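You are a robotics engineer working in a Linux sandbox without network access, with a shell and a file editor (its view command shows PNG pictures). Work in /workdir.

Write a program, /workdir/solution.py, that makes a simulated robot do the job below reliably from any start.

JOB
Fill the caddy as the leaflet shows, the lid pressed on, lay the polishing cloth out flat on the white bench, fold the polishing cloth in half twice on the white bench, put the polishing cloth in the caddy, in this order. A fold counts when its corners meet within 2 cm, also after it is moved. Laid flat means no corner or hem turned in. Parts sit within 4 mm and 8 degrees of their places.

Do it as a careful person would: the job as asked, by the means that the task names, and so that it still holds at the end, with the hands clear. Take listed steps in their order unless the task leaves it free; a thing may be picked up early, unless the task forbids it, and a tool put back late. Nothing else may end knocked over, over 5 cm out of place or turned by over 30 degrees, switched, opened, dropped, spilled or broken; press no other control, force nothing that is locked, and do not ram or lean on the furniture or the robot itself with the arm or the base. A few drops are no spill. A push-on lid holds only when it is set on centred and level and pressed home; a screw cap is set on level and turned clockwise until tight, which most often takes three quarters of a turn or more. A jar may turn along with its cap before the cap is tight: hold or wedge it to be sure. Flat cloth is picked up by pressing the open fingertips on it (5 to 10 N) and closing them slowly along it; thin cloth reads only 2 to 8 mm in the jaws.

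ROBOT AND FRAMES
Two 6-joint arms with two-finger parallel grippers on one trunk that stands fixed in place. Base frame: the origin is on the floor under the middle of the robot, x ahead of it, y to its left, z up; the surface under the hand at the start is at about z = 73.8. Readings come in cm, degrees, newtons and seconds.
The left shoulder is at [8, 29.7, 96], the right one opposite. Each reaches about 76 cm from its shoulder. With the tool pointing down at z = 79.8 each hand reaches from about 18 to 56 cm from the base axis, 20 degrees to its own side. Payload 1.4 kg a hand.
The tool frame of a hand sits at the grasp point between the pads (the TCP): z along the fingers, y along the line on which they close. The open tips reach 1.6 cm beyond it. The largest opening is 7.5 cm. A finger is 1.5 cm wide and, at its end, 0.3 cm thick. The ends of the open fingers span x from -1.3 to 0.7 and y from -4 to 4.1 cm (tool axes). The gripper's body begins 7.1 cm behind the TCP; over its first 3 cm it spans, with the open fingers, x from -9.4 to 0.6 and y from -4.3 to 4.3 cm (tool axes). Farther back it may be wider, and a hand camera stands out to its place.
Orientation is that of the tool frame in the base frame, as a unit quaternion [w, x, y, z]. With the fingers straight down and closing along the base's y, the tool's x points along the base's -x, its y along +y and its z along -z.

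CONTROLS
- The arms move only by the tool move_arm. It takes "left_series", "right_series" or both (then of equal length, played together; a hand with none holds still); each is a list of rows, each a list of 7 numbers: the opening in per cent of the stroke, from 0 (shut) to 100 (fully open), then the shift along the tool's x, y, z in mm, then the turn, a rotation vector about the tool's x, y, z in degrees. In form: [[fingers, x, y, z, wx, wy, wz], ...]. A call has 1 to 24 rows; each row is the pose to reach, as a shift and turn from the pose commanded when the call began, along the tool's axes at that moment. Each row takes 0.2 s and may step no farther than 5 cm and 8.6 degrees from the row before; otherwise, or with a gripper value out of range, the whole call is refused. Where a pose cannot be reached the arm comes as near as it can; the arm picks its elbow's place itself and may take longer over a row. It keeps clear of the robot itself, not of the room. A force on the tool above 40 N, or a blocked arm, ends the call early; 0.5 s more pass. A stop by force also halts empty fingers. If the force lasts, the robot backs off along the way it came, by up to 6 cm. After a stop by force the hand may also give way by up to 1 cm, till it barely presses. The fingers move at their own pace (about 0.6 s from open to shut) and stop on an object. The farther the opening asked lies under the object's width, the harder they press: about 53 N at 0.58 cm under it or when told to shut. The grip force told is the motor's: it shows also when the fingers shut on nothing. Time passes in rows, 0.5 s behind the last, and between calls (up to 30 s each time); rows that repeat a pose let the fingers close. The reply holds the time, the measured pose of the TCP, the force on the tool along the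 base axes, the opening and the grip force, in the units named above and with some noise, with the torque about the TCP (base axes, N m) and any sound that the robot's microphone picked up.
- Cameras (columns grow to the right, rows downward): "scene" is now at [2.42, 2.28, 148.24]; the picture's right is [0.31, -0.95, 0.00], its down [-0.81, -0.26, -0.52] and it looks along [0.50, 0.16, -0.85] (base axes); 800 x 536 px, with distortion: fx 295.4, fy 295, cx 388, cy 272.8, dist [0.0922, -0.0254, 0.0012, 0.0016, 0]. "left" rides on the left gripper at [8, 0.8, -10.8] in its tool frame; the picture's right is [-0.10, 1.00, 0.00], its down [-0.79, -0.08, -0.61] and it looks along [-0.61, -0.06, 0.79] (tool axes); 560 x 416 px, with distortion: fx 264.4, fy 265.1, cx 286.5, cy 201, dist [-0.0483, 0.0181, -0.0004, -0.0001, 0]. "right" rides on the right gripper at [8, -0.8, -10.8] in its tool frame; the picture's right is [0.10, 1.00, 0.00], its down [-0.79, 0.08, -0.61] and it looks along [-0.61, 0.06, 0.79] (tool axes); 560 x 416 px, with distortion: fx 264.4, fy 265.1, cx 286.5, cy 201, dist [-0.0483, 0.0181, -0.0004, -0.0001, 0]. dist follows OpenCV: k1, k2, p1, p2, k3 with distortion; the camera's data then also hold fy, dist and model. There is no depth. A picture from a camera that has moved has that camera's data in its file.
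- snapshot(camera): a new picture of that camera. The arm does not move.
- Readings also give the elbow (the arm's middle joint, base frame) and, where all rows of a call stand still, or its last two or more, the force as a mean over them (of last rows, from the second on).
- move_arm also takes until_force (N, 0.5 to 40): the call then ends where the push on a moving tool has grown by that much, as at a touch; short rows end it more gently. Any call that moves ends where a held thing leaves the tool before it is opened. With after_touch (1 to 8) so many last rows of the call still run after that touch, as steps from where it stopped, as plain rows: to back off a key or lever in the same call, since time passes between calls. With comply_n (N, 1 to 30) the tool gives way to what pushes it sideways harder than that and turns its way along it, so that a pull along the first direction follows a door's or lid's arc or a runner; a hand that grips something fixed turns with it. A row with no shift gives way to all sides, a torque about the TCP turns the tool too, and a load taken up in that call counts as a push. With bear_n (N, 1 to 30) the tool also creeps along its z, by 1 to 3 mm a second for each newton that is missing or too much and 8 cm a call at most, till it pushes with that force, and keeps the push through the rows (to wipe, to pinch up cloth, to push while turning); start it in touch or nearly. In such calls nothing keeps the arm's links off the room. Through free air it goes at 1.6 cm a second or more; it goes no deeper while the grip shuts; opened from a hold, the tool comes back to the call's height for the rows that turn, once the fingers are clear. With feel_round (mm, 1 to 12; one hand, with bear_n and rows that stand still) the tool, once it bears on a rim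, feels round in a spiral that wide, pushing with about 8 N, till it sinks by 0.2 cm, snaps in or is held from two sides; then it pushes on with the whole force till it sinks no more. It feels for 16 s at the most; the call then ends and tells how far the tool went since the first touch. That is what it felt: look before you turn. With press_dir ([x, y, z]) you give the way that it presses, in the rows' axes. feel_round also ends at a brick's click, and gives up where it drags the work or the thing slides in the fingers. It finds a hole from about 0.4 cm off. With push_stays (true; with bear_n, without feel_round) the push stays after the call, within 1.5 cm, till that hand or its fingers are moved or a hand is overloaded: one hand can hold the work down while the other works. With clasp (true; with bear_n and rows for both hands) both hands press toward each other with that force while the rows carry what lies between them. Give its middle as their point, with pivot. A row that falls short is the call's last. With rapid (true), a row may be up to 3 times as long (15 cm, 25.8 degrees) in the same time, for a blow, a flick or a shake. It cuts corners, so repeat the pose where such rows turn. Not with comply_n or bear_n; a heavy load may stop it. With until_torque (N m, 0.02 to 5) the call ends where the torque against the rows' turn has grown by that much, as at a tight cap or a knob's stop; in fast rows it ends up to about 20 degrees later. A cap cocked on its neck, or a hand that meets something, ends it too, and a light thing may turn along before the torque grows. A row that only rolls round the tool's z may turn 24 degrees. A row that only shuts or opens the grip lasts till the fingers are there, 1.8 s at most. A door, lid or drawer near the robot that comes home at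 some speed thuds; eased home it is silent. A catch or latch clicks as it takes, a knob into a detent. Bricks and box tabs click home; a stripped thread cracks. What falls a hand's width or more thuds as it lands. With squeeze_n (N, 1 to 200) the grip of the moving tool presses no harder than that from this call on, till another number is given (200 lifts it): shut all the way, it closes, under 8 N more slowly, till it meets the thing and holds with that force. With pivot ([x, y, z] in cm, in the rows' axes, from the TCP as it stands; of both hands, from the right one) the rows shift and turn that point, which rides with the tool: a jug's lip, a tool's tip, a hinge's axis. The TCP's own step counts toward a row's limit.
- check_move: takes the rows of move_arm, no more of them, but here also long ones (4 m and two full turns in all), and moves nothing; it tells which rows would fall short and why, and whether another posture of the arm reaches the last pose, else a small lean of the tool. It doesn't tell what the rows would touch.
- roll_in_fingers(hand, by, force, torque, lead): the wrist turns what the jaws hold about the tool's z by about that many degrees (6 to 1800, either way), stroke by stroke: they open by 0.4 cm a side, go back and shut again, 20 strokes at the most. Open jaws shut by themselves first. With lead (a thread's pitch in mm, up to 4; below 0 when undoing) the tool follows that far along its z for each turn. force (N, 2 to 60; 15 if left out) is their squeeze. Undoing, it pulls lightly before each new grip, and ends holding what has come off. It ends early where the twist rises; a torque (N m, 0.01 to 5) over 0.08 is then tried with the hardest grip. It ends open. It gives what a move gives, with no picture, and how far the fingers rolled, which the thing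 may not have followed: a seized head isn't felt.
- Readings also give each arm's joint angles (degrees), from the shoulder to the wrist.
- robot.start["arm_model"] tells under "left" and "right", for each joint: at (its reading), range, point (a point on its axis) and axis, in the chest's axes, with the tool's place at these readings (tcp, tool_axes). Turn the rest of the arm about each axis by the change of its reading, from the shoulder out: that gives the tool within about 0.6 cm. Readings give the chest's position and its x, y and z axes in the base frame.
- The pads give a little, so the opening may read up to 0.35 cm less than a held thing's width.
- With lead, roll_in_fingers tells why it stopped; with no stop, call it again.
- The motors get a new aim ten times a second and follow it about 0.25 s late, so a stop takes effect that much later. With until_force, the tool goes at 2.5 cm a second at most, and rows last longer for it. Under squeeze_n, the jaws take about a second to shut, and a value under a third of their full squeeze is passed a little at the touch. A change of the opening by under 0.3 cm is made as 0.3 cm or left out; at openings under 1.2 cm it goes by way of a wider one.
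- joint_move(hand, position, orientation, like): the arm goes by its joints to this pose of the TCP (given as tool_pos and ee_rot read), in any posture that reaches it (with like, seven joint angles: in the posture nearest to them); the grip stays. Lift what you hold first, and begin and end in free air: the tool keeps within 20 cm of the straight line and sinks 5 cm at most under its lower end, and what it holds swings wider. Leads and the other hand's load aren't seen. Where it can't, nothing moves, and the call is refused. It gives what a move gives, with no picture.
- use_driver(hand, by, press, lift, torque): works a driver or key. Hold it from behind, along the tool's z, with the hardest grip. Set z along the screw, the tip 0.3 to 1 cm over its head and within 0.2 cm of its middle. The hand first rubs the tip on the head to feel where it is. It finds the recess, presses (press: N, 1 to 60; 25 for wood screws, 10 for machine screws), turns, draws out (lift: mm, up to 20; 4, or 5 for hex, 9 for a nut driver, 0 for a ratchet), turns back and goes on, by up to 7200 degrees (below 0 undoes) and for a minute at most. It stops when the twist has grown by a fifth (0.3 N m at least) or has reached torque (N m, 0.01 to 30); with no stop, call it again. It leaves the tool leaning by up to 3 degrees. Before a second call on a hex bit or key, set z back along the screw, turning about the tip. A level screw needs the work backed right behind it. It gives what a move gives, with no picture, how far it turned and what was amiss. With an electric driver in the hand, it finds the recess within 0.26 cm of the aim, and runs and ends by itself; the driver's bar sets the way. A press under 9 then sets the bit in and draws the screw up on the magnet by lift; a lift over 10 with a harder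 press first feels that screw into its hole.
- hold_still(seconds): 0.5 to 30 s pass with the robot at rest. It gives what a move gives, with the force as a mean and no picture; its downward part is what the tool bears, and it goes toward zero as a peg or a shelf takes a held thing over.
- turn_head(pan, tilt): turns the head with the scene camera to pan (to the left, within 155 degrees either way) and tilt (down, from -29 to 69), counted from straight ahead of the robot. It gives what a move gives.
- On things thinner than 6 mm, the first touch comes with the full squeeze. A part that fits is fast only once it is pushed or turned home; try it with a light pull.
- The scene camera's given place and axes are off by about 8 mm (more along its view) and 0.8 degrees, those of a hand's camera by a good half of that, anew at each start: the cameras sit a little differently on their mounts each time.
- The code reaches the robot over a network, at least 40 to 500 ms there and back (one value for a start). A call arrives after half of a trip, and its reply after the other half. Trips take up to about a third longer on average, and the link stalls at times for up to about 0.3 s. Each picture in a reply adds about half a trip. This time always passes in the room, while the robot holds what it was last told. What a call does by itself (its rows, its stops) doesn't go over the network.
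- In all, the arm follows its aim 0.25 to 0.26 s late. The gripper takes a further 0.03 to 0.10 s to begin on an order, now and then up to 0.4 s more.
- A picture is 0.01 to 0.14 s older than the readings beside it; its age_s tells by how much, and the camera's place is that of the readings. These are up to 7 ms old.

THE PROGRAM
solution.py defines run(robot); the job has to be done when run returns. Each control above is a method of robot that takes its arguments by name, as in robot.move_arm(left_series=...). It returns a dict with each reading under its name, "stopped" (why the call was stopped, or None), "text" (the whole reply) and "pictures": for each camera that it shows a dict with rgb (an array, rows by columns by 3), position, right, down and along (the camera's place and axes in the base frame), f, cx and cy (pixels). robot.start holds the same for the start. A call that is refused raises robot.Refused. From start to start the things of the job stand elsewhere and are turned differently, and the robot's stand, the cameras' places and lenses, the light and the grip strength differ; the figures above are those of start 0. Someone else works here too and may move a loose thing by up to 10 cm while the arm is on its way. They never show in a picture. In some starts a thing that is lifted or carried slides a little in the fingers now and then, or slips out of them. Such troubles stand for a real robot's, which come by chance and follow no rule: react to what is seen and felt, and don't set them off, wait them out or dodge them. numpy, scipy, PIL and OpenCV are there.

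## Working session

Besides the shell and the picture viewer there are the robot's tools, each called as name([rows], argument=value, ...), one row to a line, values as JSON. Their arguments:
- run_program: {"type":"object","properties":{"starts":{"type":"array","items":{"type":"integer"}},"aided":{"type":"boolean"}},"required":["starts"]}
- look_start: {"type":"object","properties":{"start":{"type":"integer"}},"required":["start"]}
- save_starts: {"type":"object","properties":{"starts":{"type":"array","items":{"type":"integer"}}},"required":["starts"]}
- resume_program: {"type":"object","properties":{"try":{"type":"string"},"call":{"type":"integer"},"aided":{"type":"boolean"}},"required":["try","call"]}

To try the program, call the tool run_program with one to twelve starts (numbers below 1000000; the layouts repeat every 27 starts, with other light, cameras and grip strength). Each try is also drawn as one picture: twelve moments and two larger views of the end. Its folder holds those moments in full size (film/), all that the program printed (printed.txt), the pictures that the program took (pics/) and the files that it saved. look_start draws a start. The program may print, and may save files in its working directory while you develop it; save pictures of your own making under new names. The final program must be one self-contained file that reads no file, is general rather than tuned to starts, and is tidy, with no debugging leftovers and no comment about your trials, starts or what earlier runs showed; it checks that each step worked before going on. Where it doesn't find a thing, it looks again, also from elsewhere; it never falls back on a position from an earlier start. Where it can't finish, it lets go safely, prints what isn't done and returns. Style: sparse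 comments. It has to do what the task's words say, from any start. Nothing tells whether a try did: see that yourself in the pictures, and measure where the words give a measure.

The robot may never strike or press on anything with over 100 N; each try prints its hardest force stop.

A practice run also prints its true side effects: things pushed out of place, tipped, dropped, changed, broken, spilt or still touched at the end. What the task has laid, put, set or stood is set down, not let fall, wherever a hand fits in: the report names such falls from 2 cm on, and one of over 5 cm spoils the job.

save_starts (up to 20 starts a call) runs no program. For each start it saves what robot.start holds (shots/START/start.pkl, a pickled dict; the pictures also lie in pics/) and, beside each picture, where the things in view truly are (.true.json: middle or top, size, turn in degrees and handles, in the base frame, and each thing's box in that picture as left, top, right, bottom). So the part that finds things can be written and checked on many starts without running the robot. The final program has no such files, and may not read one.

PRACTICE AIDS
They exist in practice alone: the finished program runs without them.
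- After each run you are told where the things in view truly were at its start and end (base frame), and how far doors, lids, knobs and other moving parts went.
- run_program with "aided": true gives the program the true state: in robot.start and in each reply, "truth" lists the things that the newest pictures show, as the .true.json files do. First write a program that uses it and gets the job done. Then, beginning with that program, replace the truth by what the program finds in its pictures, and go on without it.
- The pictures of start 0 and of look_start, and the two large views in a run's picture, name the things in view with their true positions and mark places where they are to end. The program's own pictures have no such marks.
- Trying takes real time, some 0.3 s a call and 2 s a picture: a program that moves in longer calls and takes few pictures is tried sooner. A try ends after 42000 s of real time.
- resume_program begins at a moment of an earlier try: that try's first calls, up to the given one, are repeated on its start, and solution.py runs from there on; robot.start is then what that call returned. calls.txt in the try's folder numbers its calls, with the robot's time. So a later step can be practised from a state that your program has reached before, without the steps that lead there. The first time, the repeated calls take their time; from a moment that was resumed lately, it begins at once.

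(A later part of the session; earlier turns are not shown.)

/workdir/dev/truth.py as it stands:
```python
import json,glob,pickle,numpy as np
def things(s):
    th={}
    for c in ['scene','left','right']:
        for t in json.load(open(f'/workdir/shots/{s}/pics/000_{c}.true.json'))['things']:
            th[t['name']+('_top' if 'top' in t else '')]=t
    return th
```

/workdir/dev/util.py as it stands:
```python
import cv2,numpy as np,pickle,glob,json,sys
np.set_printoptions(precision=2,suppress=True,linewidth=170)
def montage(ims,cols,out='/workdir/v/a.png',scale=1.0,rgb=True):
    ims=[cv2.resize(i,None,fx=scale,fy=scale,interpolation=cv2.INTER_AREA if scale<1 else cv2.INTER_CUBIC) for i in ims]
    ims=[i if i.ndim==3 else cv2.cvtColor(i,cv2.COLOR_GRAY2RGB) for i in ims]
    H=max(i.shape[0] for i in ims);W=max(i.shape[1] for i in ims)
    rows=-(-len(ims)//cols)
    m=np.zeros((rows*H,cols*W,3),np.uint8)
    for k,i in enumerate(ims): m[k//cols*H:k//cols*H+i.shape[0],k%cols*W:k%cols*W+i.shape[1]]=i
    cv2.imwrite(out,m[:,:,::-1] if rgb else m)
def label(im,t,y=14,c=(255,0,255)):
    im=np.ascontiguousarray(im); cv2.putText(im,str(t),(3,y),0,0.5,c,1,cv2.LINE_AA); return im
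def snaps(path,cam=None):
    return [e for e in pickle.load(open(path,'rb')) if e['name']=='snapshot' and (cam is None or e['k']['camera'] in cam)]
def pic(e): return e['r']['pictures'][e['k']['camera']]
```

```bash
cd /workdir/dev && cat body.py job.py opt.py c7.py; cat cdbg.py | head -150
```

```text
# ---------------------------------------------------------------- the robot's body

STROKE = 7.5
FINGER_OUTLINE = np.array([[0.77, 1.96, -4.86], [0.7, 0.67, -1.58], [0.64, 0.13, 1.55], [0.0, 0, 1.37],
                           [-0.65, 0, 1.26], [-2.12, 0, -0.54], [-4.02, 0, -3.57]])
FINGER_BODY = np.array([[x, y, z] for z, far, thick in (
    (1.4, -0.65, 0.3), (0.6, -1.25, 0.4), (-0.3, -2.0, 0.5), (-1.3, -2.6, 0.7), (-2.4, -3.3, 1.05),
    (-3.6, -4.05, 1.5), (-5.2, -5.1, 2.15), (-7.1, -6.2, 2.3))
    for x in np.linspace(0.72, far, 3 if z > -2 else 5) for y in (0, thick)])
FINGER_SLIDE = np.vstack([rectangle([-4.3, 0.3, z], [5.1, 2.2]) for z in (-6.8, -9.5)])
PALM = np.array([[x, y, z] for x in np.linspace(-9.4, 0.7, 6) for y in np.linspace(-4.3, 4.3, 5)
                 for z in (-6.9, -10.2) if z > -8 or abs(y) > 4])
CAMERA_SIZE = 1.6
SHELF = Box([23.5, 81, 4])
SHELF_AT = np.array([3.5, 0, 85.6])
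BALL = unit([[a, b, c] for a in (-1, 0, 1) for b in (-1, 0, 1) for c in (-1, 0, 1) if a or b or c])


def both_fingers(points, gap):
    return [(points + [0, gap / 2, 0]) * [1, s, 1] for s in (1, -1)]


def gripper_parts(gap):
    return both_fingers(FINGER_BODY, gap) + both_fingers(FINGER_SLIDE, gap) + [PALM]


def tip_drop(R, gap=0.0):
    """How far the lowest point of the fingers lies below the TCP."""
    return -(np.vstack(both_fingers(FINGER_OUTLINE[2:], gap)) @ R[2, :3]).min()


def limbs(hand, q):
    """Upper arm, elbow, forearm, wrist, motor, camera stalk and camera as (end, end, radius)."""
    T, (shoulder, elbow, fore, wrist) = chain(hand, q)
    bend = elbow + rot_z(q[0]) @ rot_y(q[1] + q[2] - 90) @ [5, 0, 5.5]
    motor, foot, lens = apply(T, [[-4.4, 0, -11], [-2, 0, -12.5], [8.6, 0.8 * SIDE[hand], -11.6]])
    return [(shoulder, elbow, 4.2), (elbow, bend, 5.4), (bend, fore, 4.6), (fore, wrist, 4.8),
            (wrist, motor, 3.4), (foot, lens, 0.8), (lens, lens, CAMERA_SIZE)]


def limb_balls(hand, q):
    a, b, radius = (np.array(v) for v in zip(*limbs(hand, q)))
    t = np.linspace(0, 1, 5)[:, None]
    return (a[:, None] + t * (b - a)[:, None]).reshape(-1, 3), np.repeat(radius, len(t))


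def arm_balls(hand, q):
    """Arm and hand as balls, with the gap that the robot keeps between the arms' links."""
    centres, radii = limb_balls(hand, q)
    radii[:20] += 1.0
    return np.c_[np.vstack([centres, apply(fk(hand, q), [[-4.4, 0, -8], [-1, 0, -2]])]), np.r_[radii, 5.5, 2.5]]


def apart(a, b):
    return (spatial.distance.cdist(a[:, :3], b[:, :3]) - a[:, 3:] - b[:, 3]).min()


def row_share(hand, a, b):
    """The step between two sets of joint readings, as a share of the longest row."""
    step = untwist(inv(fk(hand, a)) @ fk(hand, b))
    return max(norm(step[:3]) / 5.0, norm(step[3:]) / 8.6)


class Trouble(Exception):
    """The job can't go on."""


class Slip(Trouble):
    """A step went wrong and may be tried again."""


class Blocked(Slip):
    """A step can't be done with things lying as they do."""


class Arms:
    """Drives the soft joints. Friction makes each trail its order by a slack, which is learnt on the way."""

    STIFFNESS = np.array([1.3, 1.25, 1.3, 0.37, 0.25, 0.25])

    def __init__(self, robot):
        self.robot = robot
        self.q, self.heard = {}, []
        self.read(robot.start)
        self.order = dict(self.q)
        self.synced = dict.fromkeys(HANDS, False)
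        self.way = {hand: np.zeros(6) for hand in HANDS}
        self.lag = {hand: np.c_[np.zeros(6), [0.26, 0.88, 0.56, 0.5, 0.48, 0.38]] for hand in HANDS}
        self.doubt = {hand: np.tile(np.diag([0.1, 0.02]), (6, 1, 1)) for hand in HANDS}
        self.grip = {hand: self.gap(hand) if self.state[hand + "_finger_force"] < 5 else 0.0 for hand in HANDS}

    def read(self, reply):
        if "left_tool_pos" in reply:
            self.state = reply
            for hand in HANDS:
                R = Rotation.from_quat(np.roll(reply[hand + "_ee_rot"], -1)).as_matrix()
                self.q[hand] = ik(hand, pose(R, reply[hand + "_tool_pos"]), False)
        if reply.get("heard"):
            self.heard.append(str(reply["heard"]))
        return reply

    def gap(self, hand):
        return self.state[hand + "_finger_gap"]

    def sync(self, hand):
        """Makes the commanded pose a known one; for a hand in free air."""
        if not self.synced[hand]:
            q = self.q[hand]
            T = fk(hand, q)
            try:
                reply = self.robot.joint_move(hand=hand, position=T[:3, 3].tolist(),
                                              orientation=np.roll(Rotation.from_matrix(T[:3, :3]).as_quat(), 1).tolist())
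            except self.robot.Refused:
                return
            self.read(reply)
            self.order[hand], self.way[hand], self.synced[hand] = q, np.zeros(6), not reply["stopped"]
            self.lag[hand][:, 0] = 0

    def play(self, orders, **options):
        """Plays each hand's (joint orders, opening) rows together. Gives why they ended early, if so."""
        rows = {hand: [(self.order[hand], self.grip[hand])] for hand in orders}
        for k in range(max(map(len, orders.values()))):
            goal = {hand: series[min(k, len(series) - 1)] for hand, series in orders.items()}
            for count in itertools.count(2):
                steps = {hand: np.linspace(rows[hand][-1][0], goal[hand][0], count) for hand in orders}
                if all(row_share(hand, a, b) < 0.93 for hand, qs in steps.items() for a, b in zip(qs, qs[1:])):
                    break
            for hand, qs in steps.items():
                rows[hand] += [(q, goal[hand][1]) for q in qs[1:]]
        scale = np.repeat([10, 1], 3)
        for first in range(1, max(map(len, rows.values())), 24):
            series = {}
            for hand in orders:
                back = inv(fk(hand, self.order[hand]))
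                part = rows[hand][first:first + 24]
                series[hand + "_series"] = [
                    np.r_[np.clip(100 * grip / STROKE, 0, 100), untwist(back @ fk(hand, q)) * scale].tolist()
                    for q, grip in part]
                self.order[hand], self.grip[hand] = part[-1]
            reply = self.read(self.robot.move_arm(**series, **options))
            why = reply["stopped"] or next((f"short: {v}" for k, v in reply.items() if "out of reach" in k), None)
            if why:
                self.synced = dict.fromkeys(HANDS, False)
                for hand in orders:
                    self.order[hand], self.way[hand] = self.q[hand], np.zeros(6)
                return why
        return None

    def follow(self, paths, free=True, **options):
        """Makes the joints themselves follow the rows; learns from where they end up if the hand is free."""
        orders, moved, start = {}, {}, dict(self.q)
        for hand, path in paths.items():
            at, (sag, slack) = self.q[hand], self.lag[hand].T
            orders[hand], moved[hand] = [], np.zeros(6, bool)
            for q, grip in path:
                going = np.abs(q - at) > 0.04
                self.way[hand] = np.where(going, np.sign(q - at), self.way[hand])
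                at = np.where(going, q, at)
                moved[hand] |= going
                orders[hand].append((at + sag + self.way[hand] * slack * np.where(moved[hand], 1, 0.7), grip))
        why = self.play(orders, **options)
        for hand, path in paths.items() if free and not why else []:
            miss, P = path[-1][0] - self.q[hand], self.doubt[hand]
            drift = 0.012 + min(0.003 * norm(self.q[hand] - start[hand]), 0.08) if self.synced[hand] else 1.0
            P += np.array([0.3, 1, 1, 1, 0.4, 0.4])[:, None, None] * np.diag([drift, 0.0003])
            H = np.c_[np.ones(6), self.way[hand]] * moved[hand][:, None]
            spread = (P @ H[..., None])[..., 0]
            gain = spread / ((spread * H).sum(1, keepdims=True) + 0.04 + 0.2 * (self.q[hand][2] < 40))
            self.lag[hand] = np.clip(self.lag[hand] + gain * np.clip(miss, -2.5, 2.5)[:, None], [-3, 0], [3, 1.5])
            self.synced[hand] &= np.abs(miss).max() < 4
            P -= gain[..., None] * spread[:, None]
        dbg("follow", self, paths, why)
        return why

    def pushing(self, hand, q, force):
        """The orders with which the tool, held at q, pushes with this force."""
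        torque = np.degrees(jacobian(hand, q)[:3].T) @ force / 100
        sag, slack = self.lag[hand].T
        return q + sag + torque / self.STIFFNESS + slack * np.clip(torque / self.STIFFNESS, -1, 1) * 0.6


# ---------------------------------------------------------------- the job

def run(robot):
    rig = Folder(robot)
    undone = list(PARTS) + ["cloth"]
    try:
        rig.find_room()
        for hand in HANDS:
            rig.calibrate(hand)
        for name in PARTS:
            rig.fit(name)
            dbg("stage", rig, name)
            undone.remove(name)
        rig.pack_cloth()
        undone.remove("cloth")
    except (Trouble, robot.Refused) as trouble:
        print(f"Stopped, as {trouble}. Not packed: {', '.join(undone)}.")
        with contextlib.suppress(Trouble, robot.Refused):
            for hand in HANDS:
                rig.unload(hand)
            rig.put_down()
    if "bench" in rig.world.slot:
        rig.park()
    dbg("end", rig)

MAXN = 20; DOWN = 1; LIMIT = 7000

def run(robot):
    rig = restore(Folder, robot); sides = rig.sides
    for _ in range(6):
        outline = rig.see_cloth()
        if sides and outline.flaw(sides) > 2.5: break
        try:
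            if len(sides) == 2:
                rig.stow(outline, sides); break
            rig.fold_next(outline, sides)
        except Slip as slip:
            dbg("slip", rig, slip); rig.put_down()
    rig.park(); dbg("end", rig)
MAXN = 7; DOWN = 1; LIMIT = 1500


def _DL(rig, p):
    a = apply(inv(rig.bench), p); return np.round(np.stack([a[..., 0] + BENCH_HALF[0], BENCH_HALF[1] - a[..., 1], a[..., 2]], -1), 1)
def _corners(rig):
    c = _D.truth.get('polishing cloth')
    if not c or 'own_corners' not in c: return None
    return np.array(c['own_corners']) + apply(rig.world.place('caddy'), UP * 1.5) - _D.truth['caddy']['centre']
def _meet(P):
    if P is None: return ''
    D = spatial.distance.cdist(P, P)
    return 'MEET %s all %.1f xy %.1f' % (np.round(min([D[0, 1], D[2, 3]], [D[0, 3], D[1, 2]], key=max), 1), D.max(), spatial.distance.pdist(P[:, :2]).max())
def dbg_flaw(o, *m): o.measures = m
def dbg_cloth(rig, o, sides):
    v = _D.view; S = 6
    d, l = np.meshgrid(np.arange(47, -3, -1 / S), np.arange(-1, 64, 1 / S), indexing='ij')
    im = sample(v.rgb, v.project(apply(rig.bench, np.stack([d - BENCH_HALF[0], BENCH_HALF[1] - l, 0 * d], -1))))
    def px(p): a = _DL(rig, v.at_height(v.project(p), rig.world.level)); return np.array([int((a[1] + 1) * S), int((47 - a[0]) * S)])
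    for t in o.vertices(): cv2.putText(im, '%.0f' % (100 * t.square), tuple(px(t.point - t.inward * 2) + [-8, 4]), 0, 0.45, (255, 0, 0), 1)
    P = _corners(rig); f = o.flaw(sides)
    for k, p in enumerate(P if P is not None else []):
        cv2.circle(im, tuple(px(p)), 2, (0, 0, 255), -1); cv2.putText(im, str(k), tuple(px(p) + [3, -3]), 0, 0.4, (0, 0, 255), 1)
    dbg('image', rig, 'top', im)
    say('CLOTH', len(sides), 'area %.2f' % (o.area / CLOTH_SIDE ** 2), 'flaw', float(f), *[np.round(m, 1) for m in o.measures if f < 3], *(('open', _D.truth['polishing cloth']['lies_open'], np.round(P[:, 2] - rig.world.level, 1) if f < 3 else '', _meet(P) if sides else '') if P is not None else ()))
    if f < 1.5 or not getattr(_D, 'once', 0): _D.once = 1; dbg('stage', rig, 's%d' % _D.calls); _D.notes.pop()
    _D.notes.append('%s%.0f' % ('aFG'[len(sides)], 100 * o.area / CLOTH_SIDE ** 2))
    _D.n = getattr(_D, 'n', 0) + 1
    if _D.n > globals().get('MAXN', 99) or (globals().get('STRICT') and sides and f > 1): raise KeyError('enough')
def dbg_close(rig, v, o): o.view = v
def dbg_corner(rig, o, c, f):
    im = sample(o.view.rgb, o.view.project(plane_grid(o.plane, o.half, o.CELL)))
    def px(p): return tuple(np.round((apply(inv(o.plane), p)[:2] + o.half) / o.CELL).astype(int)[::-1].tolist())
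    cv2.circle(im, px(c.point), 2, (255, 0, 0), -1)
    for leg in (f.along, f.inward) if f else []: cv2.line(im, px(f.point), px(f.point + 6 * leg), (0, 0, 255), 1)
    P = _corners(rig); b = ''; A = np.array([c.along, c.inward, UP])
    if P is not None and f:
        low = P[P[:, 2] < rig.world.level + 2.5]; b = (f.point - low[np.argmin(norm((low - f.point) * LEVEL))]) if len(low) else np.zeros(3)
        _D.bias = {**getattr(_D, 'bias', {}), o.view.hand: b * LEVEL * (norm(b * LEVEL) < 2)}; b = np.round(A @ b, 1)
    say('  corner', f and np.round(A @ (f.point - c.point), 1)[:2], 'seen-true', b)
    cv2.imwrite('k%03d.jpg' % _D.calls, im[::-1, ::-1, ::-1])
def dbg_hold(rig, value, cost, hold): say('  hold', float(value), float(cost), *['%s %s %.2f' % (h[0], _DL(rig, t.point)[:2], getattr(t, 'square', 9)) for h, t in hold.items()])
def _ways(rig, ways): return ['%s %s>%s roll %.0f>%.0f tilt %d bank %d lean %s' % (h[0], *[_DL(rig, s[:3])[:2].round().astype(int) for s in w[[0, -1]]], *[s[3] - heading(s[:3] - arm_root(h)) for s in w[[0, -1]]], w[0, 4], w[-1, 5], rig.reach(h, w[-1])[1]) for h, w in (ways or {}).items()]
def dbg_lay(rig, cost, ways): say('  lay', float(cost), *_ways(rig, ways))
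def dbg_half(rig, S): _D.half = {h: '%.1f/%.0f' % (rig.gap(h), rig.state[h + '_finger_force']) for h in S}
def dbg_pinch(rig, S): say('  pinch', *['%s %s %.2f %s' % (h[0], _D.half[h], rig.gap(h), s[3:].round()) for h, s in S.items()], getattr(_D, 'level', ''))
def _fmt(v): return '[' + ' '.join('%.1f' % x for x in v) + ']'
def dbg_mates(rig, mates): _D.mates = mates
def dbg_down(rig, mates):
    _D.mates = mates = mates or _D.mates
    for h, m in mates.items() if globals().get('DOWN') else []:
        v = rig.look(h); cv2.imwrite('p%03d.jpg' % _D.calls, v.rgb[:, :, ::-1]); P = _corners(rig); t = rig.tips(h); A = np.array([m.along, m.inward, UP])
        if len(mates) == 1: A = rot_z(rig.stance[h][3]).T
        if P is None: continue
        near = [k for k in range(4) if norm((P[k] - t) * LEVEL) < (11 if len(mates) > 1 else 30) and P[k, 2] > t[2] - 14]
        say('  DOWN', h[0], 'z %.1f' % (t[2] - rig.world.level), rig.gap(h), *['%d%s' % (k, np.round(A @ (P[k] + getattr(_D, 'bias', {}).get(h, 0) - rig.grounded(t)), 1)) for k in near], _meet(P) if len(near) > 1 else '')
def dbg_end(rig):
    rig.look(); say('END', _meet(_corners(rig))); _D.notes.append(_meet(_corners(rig)))
def dbg_tell(rig, tag, azimuth, hands):
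    if not globals().get('DOWN'): return
    for h in hands: v = rig.look(h); cv2.imwrite('m%03d.jpg' % _D.calls, v.rgb[:, :, ::-1])
    P = _corners(rig); A = np.array([toward(azimuth + 90), toward(azimuth), UP])
    if P is not None: say('T', tag, *['%.2f' % rig.gap(h) for h in HANDS], *[_fmt(A @ (p - rig.grounded(P.mean(0)))) for p in P], _meet(P))
def dbg_lack(rig, lack):
    P = _corners(rig); say('  lack', lack, *(['D %.1f/%.1f z' % (norm((P[0] - P[2])[:2]), norm((P[1] - P[3])[:2])), _fmt(P[:, 2] - rig.world.level), np.argmin(norm(P - rig.tips(_D.view.hand)))] if P is not None else []))
def dbg_level(rig, b): _D.level = ' '.join('%.1f' % v for v in b.values())
```

```bash
cd /workdir/dev && cat outline.py; cat build.py; cat ll lg; cat lib.py | head -80
```

```text
# ---------------------------------------------------------------- the cloth's outline

CLOTH_SIDE = 29.7
LEVEL = np.array([1.0, 1.0, 0.0])


def left_of(v):
    return np.cross(UP, v)


class Vertex:
    """A tip of the outline; square tells how much it looks like a free corner of the cloth."""

    def __init__(self, index, point, inward, square):
        self.index, self.point, self.inward, self.square = index, point, inward, square


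class Corner:
    """A square corner, with the ways along one of its hems and inward from that hem."""

    def __init__(self, point, along, inward):
        self.point, self.along, self.inward = point, along, inward
        self.diagonal = unit(along + inward)

    def at(self, along, inward, up=0.0):
        return self.point + self.along * along + self.inward * inward + UP * up

    def turned(self):
        return Corner(self.point, self.inward, self.along)


def hems_of(quad):
    """Each side's two corners, anticlockwise."""
    return [(Corner(a, unit(b - a), left_of(unit(b - a))), Corner(b, unit(a - b), left_of(unit(b - a))))
            for a, b in zip(quad, np.roll(quad, -1, 0))]


class Outline:
    """The cloth's rim in one picture, laid onto a level plane; it runs anticlockwise."""

    CELL, STEP = 0.125, 0.25

    def __init__(self, view, plane, half, bare):
        self.plane, self.half = plane, np.array(half, float)
        grid = plane_grid(plane, half, self.CELL)
        px = view.project(grid)
        self.known = view.shows(px) & (apply(inv(view.T), grid)[..., 2] > 1) & (sample(np.float32(bare), px) > 0.5)
        r, g, b = cv2.split(view.smooth / view.white.astype(np.float32))
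        rich = (np.minimum(r, g) - b) / (0.5 * (r + g) + 0.04)
        rough = cloth_mask(view, bare & view.clear)
        full = np.median(rich[rough]) if rough.any() else 1.0
        near = cv2.dilate(np.uint8(rough), np.ones((5, 5), np.uint8))
        self.mask = ndimage.binary_fill_holes((sample(rich * near, px) > 0.42 * full) & self.known)
        shade = np.log(sample(r + g, px) + 0.05)
        self.relief = ndimage.gaussian_gradient_magnitude(shade, 1.5) / self.CELL
        self.area = self.mask.sum() * self.CELL ** 2
        self.inside = cv2.distanceTransform(np.uint8(np.pad(self.known, 1)), cv2.DIST_L2, 3)[1:-1, 1:-1] * self.CELL
        rims = cv2.findContours(np.uint8(self.mask), cv2.RETR_EXTERNAL, cv2.CHAIN_APPROX_NONE)[0]
        self.rims = [self.trace(rim) for rim in sorted(rims, key=cv2.contourArea, reverse=True) if len(rim) > 50]
        self.points, self.seen = self.rims[0] if self.rims else (np.zeros((0, 3)), np.zeros(0, bool))

    def trace(self, rim):
        cells = rim[::-1 if cv2.contourArea(rim, True) > 0 else 1, 0, ::-1].astype(float)
        cells = ndimage.gaussian_filter1d(cells, 1.2, axis=0, mode="wrap")
        run = np.r_[0, np.cumsum(norm(np.diff(cells, axis=0)))] * self.CELL
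        cells = np.column_stack([np.interp(np.arange(0, run[-1], self.STEP), run, c) for c in cells.T])
        return self.place(cells), sample(self.inside, cells[:, ::-1]) > 0.4

    def place(self, cells):
        return apply(self.plane, np.c_[cells * self.CELL - self.half, np.zeros(len(cells))])

    def cells(self, points):
        return ((apply(inv(self.plane), points)[..., :2] + self.half) / self.CELL)[..., ::-1]

    def share(self, points):
        """How many of these points show, and how many of those show cloth, as shares."""
        px = self.cells(points)
        known = sample(self.inside, px) > 0.2
        return known.mean(), (sample(np.float32(self.mask), px) * known).sum() / max(known.sum(), 1)

    def stretch(self, index, first, last):
        return self.points[(index + np.arange(round(first / self.STEP), round(last / self.STEP) + 1)) % len(self.points)]

    def vertices(self):
        P, found = self.points, []
        legs = [unit(np.roll(P, -k * 10, 0) - P) for k in (1, -1)]
        bend = np.degrees(np.arctan2(np.cross(legs[0], legs[1])[:, 2], (legs[0] * legs[1]).sum(1))) % 360
        for i in np.flatnonzero((bend == ndimage.minimum_filter1d(bend, 17, mode="wrap")) & (bend < 145) & self.seen):
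            ahead, behind = self.stretch(i, 0.75, 6), self.stretch(i, -6, -0.75)[::-1]
            ways = [unit(leg[-1] - leg[0]) for leg in (ahead, behind)]
            crooked = max(np.abs((leg - leg[0]) @ left_of(way)).max() for leg, way in zip((ahead, behind), ways))
            angle = np.degrees(np.arccos(ways[0] @ ways[1]))
            flaws = ((angle - 90) / 16) ** 2 + ((bend[i] - 94) / 18) ** 2 + (crooked / 0.4) ** 2
            found.append(Vertex(i, P[i], unit(legs[0][i] + legs[1][i]), 1 / (1 + flaws)))
        return found

    def bulge(self, a, b):
        """How far the rim strays from the straight line between two vertices."""
        count = len(self.points)
        between = self.points[(a.index + np.linspace(0, wrap(b.index - a.index, count), 40).astype(int)) % count]
        return np.abs((between - a.point) @ left_of(unit(b.point - a.point))).max()

    def quad(self):
        """The corners, anticlockwise, of the four straight sides that fit the rim best."""
        P, normals, offsets = self.points, [], []
        way = unit(np.roll(P, -8, 0) - np.roll(P, 8, 0))
        yaw = np.degrees(np.angle(np.exp(4j * np.arctan2(way[:, 1], way[:, 0])).sum())) / 4
        for along in map(toward, yaw + np.arange(0, 360, 90)):
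            x, y = (P[way @ along >= min(0.8, np.sort(way @ along)[-3])] @ axis for axis in (along, left_of(along)))
            slope, offset = 0.0, np.median(y)
            for scale in (1.0, 0.5, 0.3):
                slope, offset = np.polyfit(x, y, 1, w=1 / np.hypot(scale, y - slope * x - offset))
            normals.append((left_of(along) - slope * along)[:2])
            offsets.append(offset)
        return np.array([np.r_[np.linalg.pinv([normals[k - 1], normals[k]]) @ [offsets[k - 1], offsets[k]], P[0, 2]] for k in range(4)])

    def hems(self):
        return hems_of(self.quad())

    def hem(self, side):
        return min(self.hems(), key=lambda ends: ends[0].inward @ side)

    def lack(self, corner):
        """How far the cloth stays behind a square corner, along its diagonal."""
        return min(((P - corner.point) @ corner.diagonal).min() for P, _ in self.rims)

    def stray(self, a, b):
        """How far the rim strays from the side between two corners, apart from its ends."""
        run, off = np.array([a.along, a.inward]) @ (self.points - a.point).T
        return np.abs(off[(run > 5.5) & (run < norm(a.point - b.point) - 5.5) & (off < 7)]).max(initial=0)

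    def ruffle(self, a, b):
        """How much a ridge or edge shows along the inside of a side, as where the hem is turned in."""
        band = np.array([[a.at(run, off) for off in np.arange(1.2, 6, 0.2)] for run in np.linspace(3, norm(a.point - b.point) - 3, 30)])
        return np.median(sample(self.relief, self.cells(band)).max(1))

    def flaw(self, sides):
        """Over 1 if this isn't the cloth halved once toward each of the sides, or spread out but for its corners."""
        hems = self.hems()
        wrong = [norm(a.point - b.point) - CLOTH_SIDE / (1 + any(abs(a.along @ side) > 0.7 for side in sides)) for a, b in hems]
        lack, stray = max(self.lack(a) for a, _ in hems), max(self.stray(a, b) for a, b in hems)
        dbg("flaw", self, wrong, lack, stray)
        return max(np.abs(wrong).max() / 1.3, lack / (1.5 if sides else 3.6), stray / 1.3)

    def tip(self, point, inward, within=3.5):
        """The outermost seen point of the rim near this one, or None."""
        best = None
        for P, seen in self.rims:
            depth = (P - point) @ inward
            peak = depth == ndimage.minimum_filter1d(depth, 17, mode="wrap")
            for p in P[peak & ndimage.minimum_filter1d(seen, 3, mode="wrap") & (norm((P - point) * LEVEL) < within)]:
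                best = p if best is None or norm(p - point) < norm(best - point) else best
        return best

    def corner(self, near, width=None):
        """Finds a square corner again by its hem and the edges that show at the hem's ends; or gives None."""
        if not self.rims:
            return None
        P = np.vstack([P[seen] for P, seen in self.rims])
        N = np.vstack([left_of(unit(np.roll(P, -3, 0) - np.roll(P, 3, 0)))[seen] for P, seen in self.rims])
        for band in (6.0, 3.5, 2.0, 1.0, 0.6, 0.5):
            edges = [near, near.turned()] + ([Corner(near.at(width, 0), near.inward, -near.along)] if width else [])
            rows, misses = [np.diag([0.05, 0.05, 6.0])], [np.zeros(3)]
            for edge in edges:
                run, off = np.array([edge.along, edge.inward]) @ (P - edge.point).T
                on = (np.abs(off) < band) & (N @ edge.inward > 0.9) & (run > 1 - band)
                on &= run < (9 if not width else width if edge is near else 5)
                on &= on.sum() >= 5
                if edge is near and not on.any():
                    return None
                weight = 1 / np.hypot(1, run[on] / 4) / np.hypot(1, 3 * off[on] / band) / (1 if edge.point is near.point else 2)
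                turn = left_of(P[on] - near.point) @ edge.inward
                rows.append(np.c_[np.tile(edge.inward[:2], (on.sum(), 1)), turn] * weight[:, None])
                misses.append(off[on] * weight)
            dx, dy, turn = np.linalg.lstsq(np.vstack(rows), np.concatenate(misses), rcond=None)[0]
            near = Corner(near.point + [dx, dy, 0], *np.array([near.along, near.inward]) @ rot_z(np.degrees(turn)).T)
        return near
import sys,re,os
mods=['kin','view','shapes','body','world','find','rig','parts']+[m for m in ('outline','hands','cloth') if os.path.exists(f'/workdir/dev/{m}.py')]
final=sys.argv[1]=='final'
src=''.join(open(f'/workdir/dev/{m}.py').read() for m in mods+(['job'] if final else sys.argv[1:]+['cdbg','debug']))
if final: src=re.sub(r'(?m)^ *dbg\(.*\n','',src)
compile(src,'solution.py','exec')
open('/workdir/solution.py','w').write(src);print(src.count('\n'),'lines')
#!/bin/bash
d=$(ls -d /workdir/runs/* | tail -1); grep -v 'follow\|route\| obs \|s touch\|STAGE' $d/log.txt | cut -c1-${1:-190}
rm -f /workdir/v/a.png; n=$(basename $d); python sh.py ${2:-6} ${3:-0.9} ${n%%_*}:${n##*start}:m 2>/dev/null
#!/bin/bash
# lg run start from to [exclude]
d=$(ls -d /workdir/runs/$(printf %03d $1)_start$2* | head -1)
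awk -v a=$3 -v b=$4 '$1+0>=a&&$1+0<=b' $d/log.txt | grep -v "${5:-zzzz}" | cut -c1-${6:-130} | tr -s ' '
import sys,time,os; sys.path.insert(0,'/workdir/dev')
from util import *
from truth import things
MODS=[m for m in ('kin','view','shapes','body','world','find','rig','parts','outline','hands','cloth','job') if os.path.exists(f'/workdir/dev/{m}.py')]
def dbg(*a,**k): pass
for m in MODS: exec(compile(open(f'/workdir/dev/{m}.py').read(),f'/workdir/dev/{m}.py','exec'))
NAMES={'tin':'beeswax tin','lid':'tin lid','brush':'round wax brush','flask':'small oil flask','cork':'cork block','stand':'brush stand','caddy':'caddy'}
def joints(st,h):
    a=st[h+'_joint angles'];s=SIDE[h]
    return np.array([-s*a[0],a[1],a[3],a[4],s*(a[5]-90),-s*a[6]])
def mask_robot(v,st):
    B=inv(v.T);m=v.hull(apply(B,SHELF.corners+SHELF_AT),3)
    for h in HANDS:
        q=joints(st,h)
        for a,b,r in limbs(h,q): m|=v.hull(apply(B,np.vstack([a+BALL*(r+.7),b+BALL*(r+.7)])),3)
        for P in gripper_parts(7.5): m|=v.hull(apply(B@fk(h,q),P),5)
    v.clear=~m
def draw(v,shape,T,im,c=(255,0,255)):
    _,px,_=edge_pixels(v,shape,T)
    for p in np.round(px).astype(int): im[p[1],p[0]]=c
def run_dir(n,s): return f'/workdir/runs/{int(n):03d}_start{s}'
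_R={}
def replies(d):
    if d not in _R: _R[d]=pickle.load(open(d+'/replies.pkl','rb'))
    return _R[d]
def looks(d): return [k for k,r in enumerate(replies(d)) if r[0]=='snapshot']
def get_view(d,n):
    name,k,r=replies(d)[n];cam=k['camera'];p=dict(r['pictures'][cam])
    F=[f for f in sorted(glob.glob(d+'/pics/*.png'),key=lambda f:int(os.path.basename(f).split('_')[0])) if not os.path.basename(f).startswith('000')]
    L=looks(d);p['rgb']=cv2.imread(F[L.index(n)-len(L)])[:,:,::-1].copy()
    v=View(p);v.hand=None if cam=='scene' else cam;i=v.info=r.get('view');v.n=n
    if i:
        v.T=i['T'];v.white=i['white'];v.clear=np.unpackbits(i['clear'])[:v.height*v.width].reshape(v.height,v.width)>0
    t=r.get('truth');v.truth={x['name']+('_top' if 'top' in x else ''):x for x in ((t['things'] if isinstance(t,dict) else t) if t else [])}
    return v
```

```bash
cd /workdir/dev && cat e22.py e23.py; ls -d /workdir/runs/* | tail -22 | tr '\n' ' '; for r in 084 085 086 087; do d=$(ls -d /workdir/runs/${r}*); echo $d; grep -v 'follow\|route\| obs \|s touch\|STAGE' $d/log.txt | cut -c1-170 | head -24; done
```

```text
def tell(rig, hand, corner, tag):
    v = rig.look(hand); cv2.imwrite('m%03d.jpg' % _D.calls, v.rgb[60:260, 170:400, ::-1]); P = _corners(rig); A = np.array([corner.along, corner.inward, UP])
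    say('T', tag, '%.2f' % rig.gap(hand), 'tip', _fmt(A @ (rig.tips(hand) - rig.grounded(corner.point))), *[_fmt(A @ (p - rig.grounded(corner.point))) for p in P if norm((p - corner.point) * LEVEL) < 12], _meet(P))
def trial(rig, hand, corner, width, first, wide, narrow, inside, bank):
    def outer(x, z, gap):
        b = np.radians(bank); p = corner.at(first + wide / 2, x + gap / 2 * np.cos(b)); p[2] = base[2] + z + gap / 2 * np.sin(b)
        return stance_at(p, base[3], 0, bank * np.sign(left_of(toward(base[3])) @ corner.inward))
    def arch(): return stance_at(rig.grounded(corner.at(first + wide / 2, inside)), az)
    az = heading(corner.inward); az = rig.choose({hand: [arch()]}, 1)[1][hand][0, 3]
    base = rig.choose({hand: [rig.hem_stance(corner)]}, 1)[1][hand][0]
    rig.hover(hand, arch(), wide)
    corner = rig.close_look(hand, corner.point).corner(corner, width)
    rig.touch(hand, arch(), 6); tell(rig, hand, corner, 'touch'); s = rig.level_jaws({hand: arch()}, 6)[hand]
    rig.bear({hand: [(s, g) for g in np.r_[np.linspace(wide, narrow, 4), narrow]]}, 6, squeeze_n=12); tell(rig, hand, corner, 'arch')
    rig.carry({hand: [drawn_back(s)]}); tell(rig, hand, corner, 'free')
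    rig.hover(hand, outer(-1, 0.3, 4), 4); tell(rig, hand, corner, 'side')
    rig.carry({hand: [outer(-1, 2, 4), outer(-1, 0.4, 4)]}, 1, True); rig.carry({hand: [outer(2, 0.4, 4)]}, 1); tell(rig, hand, corner, 'in')
    rig.follow({hand: [(rig.reach(hand, outer(2, z, g))[0], g) for z, g in ((0.6, 3), (0.9, 2), (1.2, 1), (1.3, 0), (1.3, 0))]}, False, squeeze_n=8); rig.jaws(hand, 0)
    rig.stance[hand] = outer(2, 1.3, 0); rig.carry({hand: [outer(3, 5, 0)]}, 1); tell(rig, hand, corner, 'up')
    rig.carry({hand: [outer(1, 2, 0)]}, 1.0); rig.let_go([hand], -corner.inward); tell(rig, hand, corner, 'off')
def run(robot):
    rig = restore(Folder, robot); sides = rig.sides
    outline = rig.see_cloth()
    trial(rig, 'right', max(outline.hem(sides[0]), key=lambda end: end.point @ sides[1]), FOLDED, 2.2, 7.4, 5.0, 2.0, 40)

def tell(rig, hand, corner, tag):
    v = rig.look(hand); cv2.imwrite('m%03d.jpg' % _D.calls, v.rgb[60:260, 170:400, ::-1]); P = _corners(rig); A = np.array([corner.along, corner.inward, UP])
    say('T', tag, '%.2f' % rig.gap(hand), 'tip', _fmt(A @ (rig.tips(hand) - rig.grounded(corner.point))), *[_fmt(A @ (p - rig.grounded(corner.point))) for p in P if norm((p - corner.point) * LEVEL) < 12], _meet(P))
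def trial(rig, hand, corner, width, a, b, turn, wide, up):
    def arch(): return stance_at(rig.grounded(corner.at(a, b)), az)
    az = heading(corner.inward * np.cos(np.radians(turn)) + corner.along * np.sin(np.radians(turn))); az = rig.choose({hand: [arch()]}, 1)[1][hand][0, 3]
    rig.hover(hand, arch(), wide)
    corner = rig.close_look(hand, corner.point).corner(corner, width) or corner; tell(rig, hand, corner, 'before')
    rig.touch(hand, arch(), 6); s = rig.level_jaws({hand: arch()}, 6)[hand]
    rig.bear({hand: [(s, g) for g in np.r_[np.linspace(wide, 0, 7), 0]]}, 8, squeeze_n=30); rig.jaws(hand, 0); tell(rig, hand, corner, 'shut')
    rig.carry({hand: [moved(s, UP * up)]}); tell(rig, hand, corner, 'up'); v = rig.look(); c = v.project(rig.tips(hand)).astype(int); cv2.imwrite('m%03d.jpg' % _D.calls, cv2.resize(v.rgb[c[1] - 50:c[1] + 50, c[0] - 57:c[0] + 58, ::-1], None, fx=2, fy=2))
    rig.carry({hand: [moved(s, UP * 0.6)]}); rig.jaws(hand, wide + 1); rig.carry({hand: [drawn_back(s)]}); tell(rig, hand, corner, 'off')
    return corner
def run(robot):
    rig = restore(Folder, robot); sides = rig.sides
    outline = rig.see_cloth()
    c = max(outline.hem(sides[0]), key=lambda end: end.point @ sides[1])
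    c = trial(rig, 'right', c, FOLDED, 4.7, 2.5, 0, 5, 6)
    c = trial(rig, 'right', c, FOLDED, 5, 3.0, 90, 4.5, 6)
/workdir/runs/070_start71 /workdir/runs/070_start72 /workdir/runs/070_start77 /workdir/runs/071_start15 /workdir/runs/072_start62 /workdir/runs/073_start57 /workdir/runs/074_start62 /workdir/runs/075_start62 /workdir/runs/076_start62 /workdir/runs/077_start62 /workdir/runs/078_start62 /workdir/runs/079_start62 /workdir/runs/080_start62 /workdir/runs/081_start62 /workdir/runs/082_start62 /workdir/runs/083_start62 /workdir/runs/084_start62 /workdir/runs/085_start62 /workdir/runs/086_start62 /workdir/runs/087_start62 /workdir/runs/088_start62 /workdir/runs/089_start62 /workdir/runs/084_start62
3 701s CLOTH 2 area 0.26 flaw 0.60 [ 0.8  0.3  0.2 -0.1] 0.90 0.10 open 0.26 [0.9 1.9 0.1 0.6] MEET [1.3 1.4] all 1.9 xy 1.7
6 707s T before 5.04 tip [5.1 2.5 5.7] [1.3 -0.2 0.9] [0.9 0.4 1.9] [0.9 -0.1 0.1] [0.1 0.9 0.6] MEET [1.3 1.4] all 1.9 xy 1.7
14 723s T shut 1.28 tip [4.6 2.3 0.6] [2.5 -0.3 0.5] [2.4 0.4 0.6] [1.7 -0.2 0.1] [0.8 0.8 0.4] MEET [0.7 1.4] all 2.1 xy 2.1
16 725s T up 1.26 tip [4.7 2.3 5.6] [1.4 -0.6 0.6] [2.9 0.7 4.0] [0.7 -0.3 0.1] [-0.0 0.7 0.4] MEET [3.9 1.3] all 4.6 xy 2.9
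21 729s T off 6.00 tip [4.7 2.3 5.2] [0.5 -0.8 0.4] [1.0 0.9 0.8] [0.7 -0.3 0.1] [-0.1 0.6 0.3] MEET [1.6 1.4] all 1.8 xy 1.7
24 731s T before 5.00 tip [7.7 7.1 5.3] [0.6 -0.3 0.4] [1.2 1.4 0.8] [0.9 0.2 0.1] [0.1 1.2 0.3] MEET [1.6 1.4] all 1.8 xy 1.7
32 743s T shut 1.24 tip [7.7 7.0 0.5] [1.1 0.6 0.9] [2.1 2.0 1.4] [1.1 0.4 0.1] [0.4 1.6 0.5] MEET [1.8 1.4] all 2.3 xy 1.9
34 745s T up 1.18 tip [7.6 6.7 13.5] [0.0 5.0 0.3] [4.2 2.3 7.2] [0.8 0.1 0.1] [-0.0 1.4 1.0] MEET [3.7 8.2] all 8.5 xy 5.0
39 751s T off 5.96 tip [7.6 7.0 4.9] [-0.2 4.9 0.5] [1.6 2.2 0.7] [0.8 0.1 0.1] [-0.0 1.2 0.9] MEET [3.3 1.6] all 4.9 xy 4.9
/workdir/runs/085_start62
3 701s CLOTH 2 area 0.26 flaw 0.60 [ 0.8  0.3  0.2 -0.1] 0.90 0.10 open 0.26 [0.9 1.9 0.1 0.6] MEET [1.3 1.4] all 1.9 xy 1.7
6 707s T before 5.04 tip [5.2 2.6 5.6] [1.4 -0.2 0.9] [0.9 0.4 1.9] [1.0 -0.1 0.1] [0.1 1.0 0.6] MEET [1.3 1.4] all 1.9 xy 1.7
14 718s T shut 1.10 tip [4.6 2.3 0.6] [2.6 -0.1 0.5] [2.5 0.6 0.6] [1.7 -0.2 0.1] [0.8 1.0 0.4] MEET [0.7 1.5] all 2.1 xy 2.1
16 720s T up 1.08 tip [4.6 2.3 5.6] [1.6 -0.5 0.8] [2.9 0.9 3.9] [0.7 -0.0 0.1] [-0.1 1.0 0.5] MEET [3.6 1.3] all 4.5 xy 3.0
21 724s T off 6.02 tip [4.5 2.3 5.2] [0.4 -0.6 0.3] [0.8 1.1 1.0] [0.7 -0.1 0.1] [-0.1 0.9 0.3] MEET [1.6 1.5] all 1.9 xy 1.7
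24 728s T before 4.54 tip [4.4 3.3 5.5] [-0.2 0.0 0.3] [0.3 1.7 1.0] [0.1 0.5 0.1] [-0.6 1.6 0.3] MEET [1.6 1.5] all 1.9 xy 1.7
32 740s T shut 0.22 tip [4.9 2.6 0.6] [-0.0 -0.4 0.5] [0.8 1.5 2.1] [0.1 0.4 0.1] [-0.6 1.3 0.4] MEET [1.8 2.4] all 2.6 xy 2.1
34 742s T up 0.22 tip [5.0 2.8 5.5] [-0.4 -0.4 0.2] [0.3 3.1 4.5] [-0.1 0.2 0.1] [-0.8 1.2 0.3] MEET [1.7 5.3] all 5.6 xy 3.6
39 747s T off 5.44 tip [5.1 2.9 5.1] [-0.8 -1.7 0.2] [-0.2 0.0 0.9] [-0.4 -0.9 0.1] [-1.2 0.1 0.4] MEET [1.8 1.3] all 2.0 xy 1.8
/workdir/runs/086_start62
3 526s CLOTH 2 area 0.51 flaw 11.78 open 0.51  MEET [1.5 1.3] all 30.1 xy 30.1
11 540s T 2 2.06 tip [3.0 29.5 2.4] [0.8 30.2 0.2] [0.7 27.7 0.3] [0.3 0.1 0.5] [-0.1 1.3 0.1] MEET [2.5 1.3] all 30.1 xy 30.1
16 546s T 7 2.06 tip [8.2 29.1 2.3] [0.8 30.2 0.2] [0.7 27.7 0.3] [0.3 0.1 0.5] [-0.1 1.3 0.1] MEET [2.5 1.3] all 30.1 xy 30.1
21 551s T 12 2.06 tip [13.1 29.1 2.3] [0.8 30.2 0.2] [0.7 27.7 0.3] [0.3 0.1 0.5] [-0.1 1.3 0.1] MEET [2.5 1.3] all 30.1 xy 30.1
30 568s T 2 2.10 tip [12.3 30.2 2.2] [0.8 30.2 0.2] [0.7 27.7 0.3] [0.3 0.1 0.5] [-0.1 1.3 0.1] MEET [2.5 1.3] all 30.1 xy 30.1
35 573s T 7 2.10 tip [7.3 30.2 1.8] [0.8 30.2 0.2] [0.7 27.7 0.3] [0.3 0.1 0.5] [-0.1 1.3 0.1] MEET [2.5 1.3] all 30.1 xy 30.1
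40 579s T 12 2.10 tip [2.2 29.7 1.6] [0.7 30.1 0.1] [0.5 27.8 0.3] [0.3 0.1 0.5] [-0.1 1.3 0.1] MEET [2.3 1.3] all 30.0 xy 30.0
42 584s CLOTH 2 area 0.51 flaw 11.79 open 0.51  MEET [2.3 1.3] all 30.0 xy 30.0
/workdir/runs/087_start62
3 526s CLOTH 1 area 0.51 flaw 0.55 [ 0.4  0.2 -0.4  0.5] 0.80 0.40 open 0.51 [0.2 0.5 0.5 0.1] MEET [1.5 1.3] all 30.1 xy 30.1
11 540s T 2 2.06 tip [28.3 12.9 2.2] [30.2 -0.1 0.1] [28.8 0.3 0.6] [0.1 0.3 0.5] [1.3 -0.1 0.1] MEET [1.5 1.3] all 30.1 xy 30.1
16 545s T 7 2.06 tip [23.5 13.1 2.1] [30.2 -0.1 0.1] [28.8 0.3 0.6] [0.1 0.3 0.5] [1.3 -0.1 0.1] MEET [1.5 1.3] all 30.1 xy 30.1
21 550s T 12 2.06 tip [18.3 13.5 2.4] [30.2 -0.1 0.1] [28.8 0.3 0.6] [0.1 0.3 0.5] [1.3 -0.1 0.1] MEET [1.5 1.3] all 30.1 xy 30.1
29 564s T 2 2.10 tip [2.1 13.8 1.8] [30.2 -0.1 0.1] [28.8 0.3 0.6] [0.1 0.3 0.5] [1.3 -0.1 0.1] MEET [1.5 1.3] all 30.1 xy 30.1
34 570s T 7 2.10 tip [6.9 13.7 1.4] [30.2 -0.1 0.1] [28.8 0.3 0.6] [0.1 0.3 0.5] [1.3 -0.1 0.1] MEET [1.5 1.3] all 30.1 xy 30.1
39 575s T 12 2.10 tip [12.2 13.8 1.2] [30.2 -0.1 0.1] [28.8 0.3 0.6] [0.1 0.3 0.5] [1.2 -0.1 0.1] MEET [1.5 1.2] all 30.1 xy 30.1
41 580s CLOTH 1 area 0.51 flaw 0.59 [-0.  -0.  -0.   0.6] 0.90 0.40 open 0.52 [0.1 0.6 0.5 0.1] MEET [1.5 1.2] all 30.1 xy 30.1
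```

```bash
cd /workdir/dev && cat debug.py | cut -c1-220; cat sh.py mkstate.py | cut -c1-200
```

```text
import time as _time, pickle as _pickle, os as _os, traceback as _tb
np.set_printoptions(precision=2, suppress=True, linewidth=200)
_N = {'tin':'beeswax tin','lid':'tin lid','brush':'round wax brush','flask':'small oil flask','cork':'cork block','stand':'brush stand','caddy':'caddy','cloth':'polishing cloth'}
class _D:
    log = None; calls = 0; truth = {}; clock = 0; replies = []; last = {}; notes = []; mates = {}
class Spy:
    def __init__(self, robot):
        self.r = robot; self.start = robot.start; self.Refused = robot.Refused; self.note(robot.start, 'start', {})
    def note(self, r, name, k):
        t = r.get('truth')
        for x in ((t['things'] if isinstance(t, dict) else t) if t else []):
            _D.truth[x['name'] + ('_top' if 'top' in x else '')] = x
        _D.clock = r.get('clock', _D.clock); _D.last = r
        slim = {a: b for a, b in r.items() if a not in ('pictures', 'text')}
        slim['pictures'] = {c: {a: b for a, b in p.items() if a != 'rgb'} for c, p in r.get('pictures', {}).items()}
        _D.replies.append((name, k, slim))
        odd = {a: b for a, b in slim.items() if b and not a.startswith(('left_', 'right_', 'chest', 'head', 'clock', 'truth', 'pictures', 'arm_model')) and 'joints allow' not in a and 'stops so far' not in a}
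        if odd and _D.calls > getattr(_D, 'quiet', 0): _D.quiet = _D.calls + 6 * ('stopped' not in odd); say('  !', str(odd).replace(' hand out of reach, approached as far as the arm can', '')[:110])
    def __getattr__(self, name):
        def f(**k):
            if _time.time() - _D.t0 > globals().get('LIMIT', 3000): raise KeyError('time')
            r = getattr(self.r, name)(**k); _D.calls += 1; self.note(r, name, k); return r
        return f
def say(*a):
    if _D.log is None: _D.log = open('log.txt', 'w')
    print('%d %.0fs' % (_D.calls, _D.clock), *[('%.2f' % x if isinstance(x, float) else x) for x in a], file=_D.log, flush=True)
def _err(rig, name):
    t = _D.truth.get(_N.get(name))
    if t is None or name not in rig.world.on: return ''
    return 'err %s' % (apply(rig.world.place(name), UP * SHAPES[name].height / 2) - t['centre'])
def dbg(kind, rig, *a):
    if kind == 'follow':
        paths, why = a
        say('    follow', *['%s n%d %s' % (h[0], len(p), rig.q[h] - p[-1][0]) for h, p in paths.items()], why or '')
    elif kind == 'look':
        a[0].n = _D.calls; _D.view = a[0]
        _D.replies[-1][2]['view'] = dict(T=a[0].T, white=getattr(a[0], 'white', None), q=dict(rig.q), bench=rig.bench if 'bench' in rig.world.slot else None, tools={h: rig.tool(h) for h in HANDS}, gaps={h: rig.gap(h) for
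    elif kind == 'observe':
        view, name, support = a
        say('   obs', view.hand, name, float(support), _err(rig, name))
        if support < 0.62:
            im = view.rgb.copy(); im[~view.clear] //= 2
            for p in np.round(edge_pixels(view, SHAPES[name], inv(view.T) @ rig.world.place(name))[1]).astype(int): im[p[1]:p[1] + 2, p[0]:p[0] + 2] = (255, 0, 255)
            cv2.imwrite('o%03d_%s.jpg' % (view.n, name), im[:, :, ::-1])
    elif kind == 'track': say('  track', a[0].hand, a[1], float(a[2]), a[3] is not None and a[3][:3, 3], a[3] is not None and a[3][2, 2] < .9 and 'LYING')
    elif kind == 'route': say('   route', a[0], a[1], float(a[2]), a[3])
    elif kind == 'plan':
        b = a[1]; say('PLAN', a[0], float(b[0]), *((b[1], b[2].tilt, b[2].azimuth, b[3], b[4] is not None and b[4][:3, 3]) if len(b) > 2 else a[2:]))
    elif kind == 'at': say('  at', a[1], (rig.tool(a[0]) - a[2])[:3, 3], rig.state[a[0] + '_wrist_force'])
    elif kind == 'align': say('  align', *a)
    elif kind == 'say': say('  ', a[1], rig.tool(a[0])[:3, 3], rig.gap(a[0]), rig.state[a[0] + '_wrist_force'])
    elif kind == 'slip': say('SLIP', a[0]); _D.notes.append('%d:%s' % (_D.calls, a[0]))
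    elif kind == 'stage':
        say('STAGE', *a); _D.notes.append('%s@%d' % (a[0], _D.calls))
        _pickle.dump({k: v.__dict__ if k == 'world' else v for k, v in rig.__dict__.items() if k not in ('robot', 'state')}, open('state_%s.pkl' % a[0], 'wb'))
    elif kind == 'image': cv2.imwrite('c%03d_%s.jpg' % (_D.calls, a[0]), a[1][:, :, ::-1])
    elif 'dbg_' + kind in globals(): globals()['dbg_' + kind](rig, *a)
    else: say(kind, *a)
_run = run
def run(robot):
    t = _D.t0 = _time.time()
    try:
        _run(Spy(robot))
    except Exception:
        say(_tb.format_exc()); print(_tb.format_exc().splitlines()[-1])
    print(' '.join(_D.notes)[-400:], 'real %.0fs' % (_time.time() - t))
    _pickle.dump(_D.replies, open('replies.pkl', 'wb'))
from lib import *
# sh.py cols scale run:start:call,call ...
ims=[]
for a in sys.argv[3:]:
    n,s,c=a.split(':');d=run_dir(n,s)
    for k in c.split(','):
        if '-' in k and k[0].isdigit():
            lo,hi=map(int,k.split('-'));ks=[x for x in looks(d) if lo<=x<=hi]
        elif k.isdigit(): ks=[int(k)]
        else:
            ims+=[label(cv2.imread(f)[:,:,::-1],os.path.basename(f)[:-4]) for f in sorted(glob.glob(f'{d}/{k}*.jpg'))];continue
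        for x in ks:
            im=get_view(d,x).rgb
            if im.shape[1]==800: im=im[20:436,120:680]
            ims.append(label(im,f'{s}:{x}'))
montage(ims,int(sys.argv[1]),scale=float(sys.argv[2]))
import sys,pickle,base64,zlib,glob,numpy as np
# mkstate run:start:stage ...  -> dev/state.py
S=[]
for a in sys.argv[1:]:
    n,s,st=a.split(':');d=glob.glob(f'/workdir/runs/{int(n):03d}_start{s}*')[0]
    S.append(pickle.load(open(f'{d}/state_{st}.pkl','rb')));S[-1]['clock']=[float(l.split()[1][:-1]) for l in open(d+'/log.txt') if l.strip().endswith('STAGE '+st)][0]
open('/workdir/dev/state.py','w').write('''

import pickle, base64, zlib
_STATES = %r
def restore(cls, robot):
    rig = cls.__new__(cls); Arms.__init__(rig, robot); q = dict(rig.q)
    s = min(pickle.loads(zlib.decompress(base64.b64decode(_STATES))), key=lambda s: abs(s['clock'] - robot.start['clock']) + sum(norm(s['q'][h] - q[h]) for h in HANDS))
    w = World.__new__(World); w.__dict__.update(s.pop('world')); rig.__dict__.update(s); rig.world = w; rig.q = w.q = q
    rig.__dict__.setdefault('stance', {}); rig.__dict__.setdefault('released', [])
    if sum(norm(s['q'][h] - q[h]) for h in HANDS) > 0.3:
        for h in HANDS: rig.synced[h] = False; rig.grip[h] = rig.gap(h); rig.sync(h)
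    return rig
''' % base64.b64encode(zlib.compress(pickle.dumps(S))))
```

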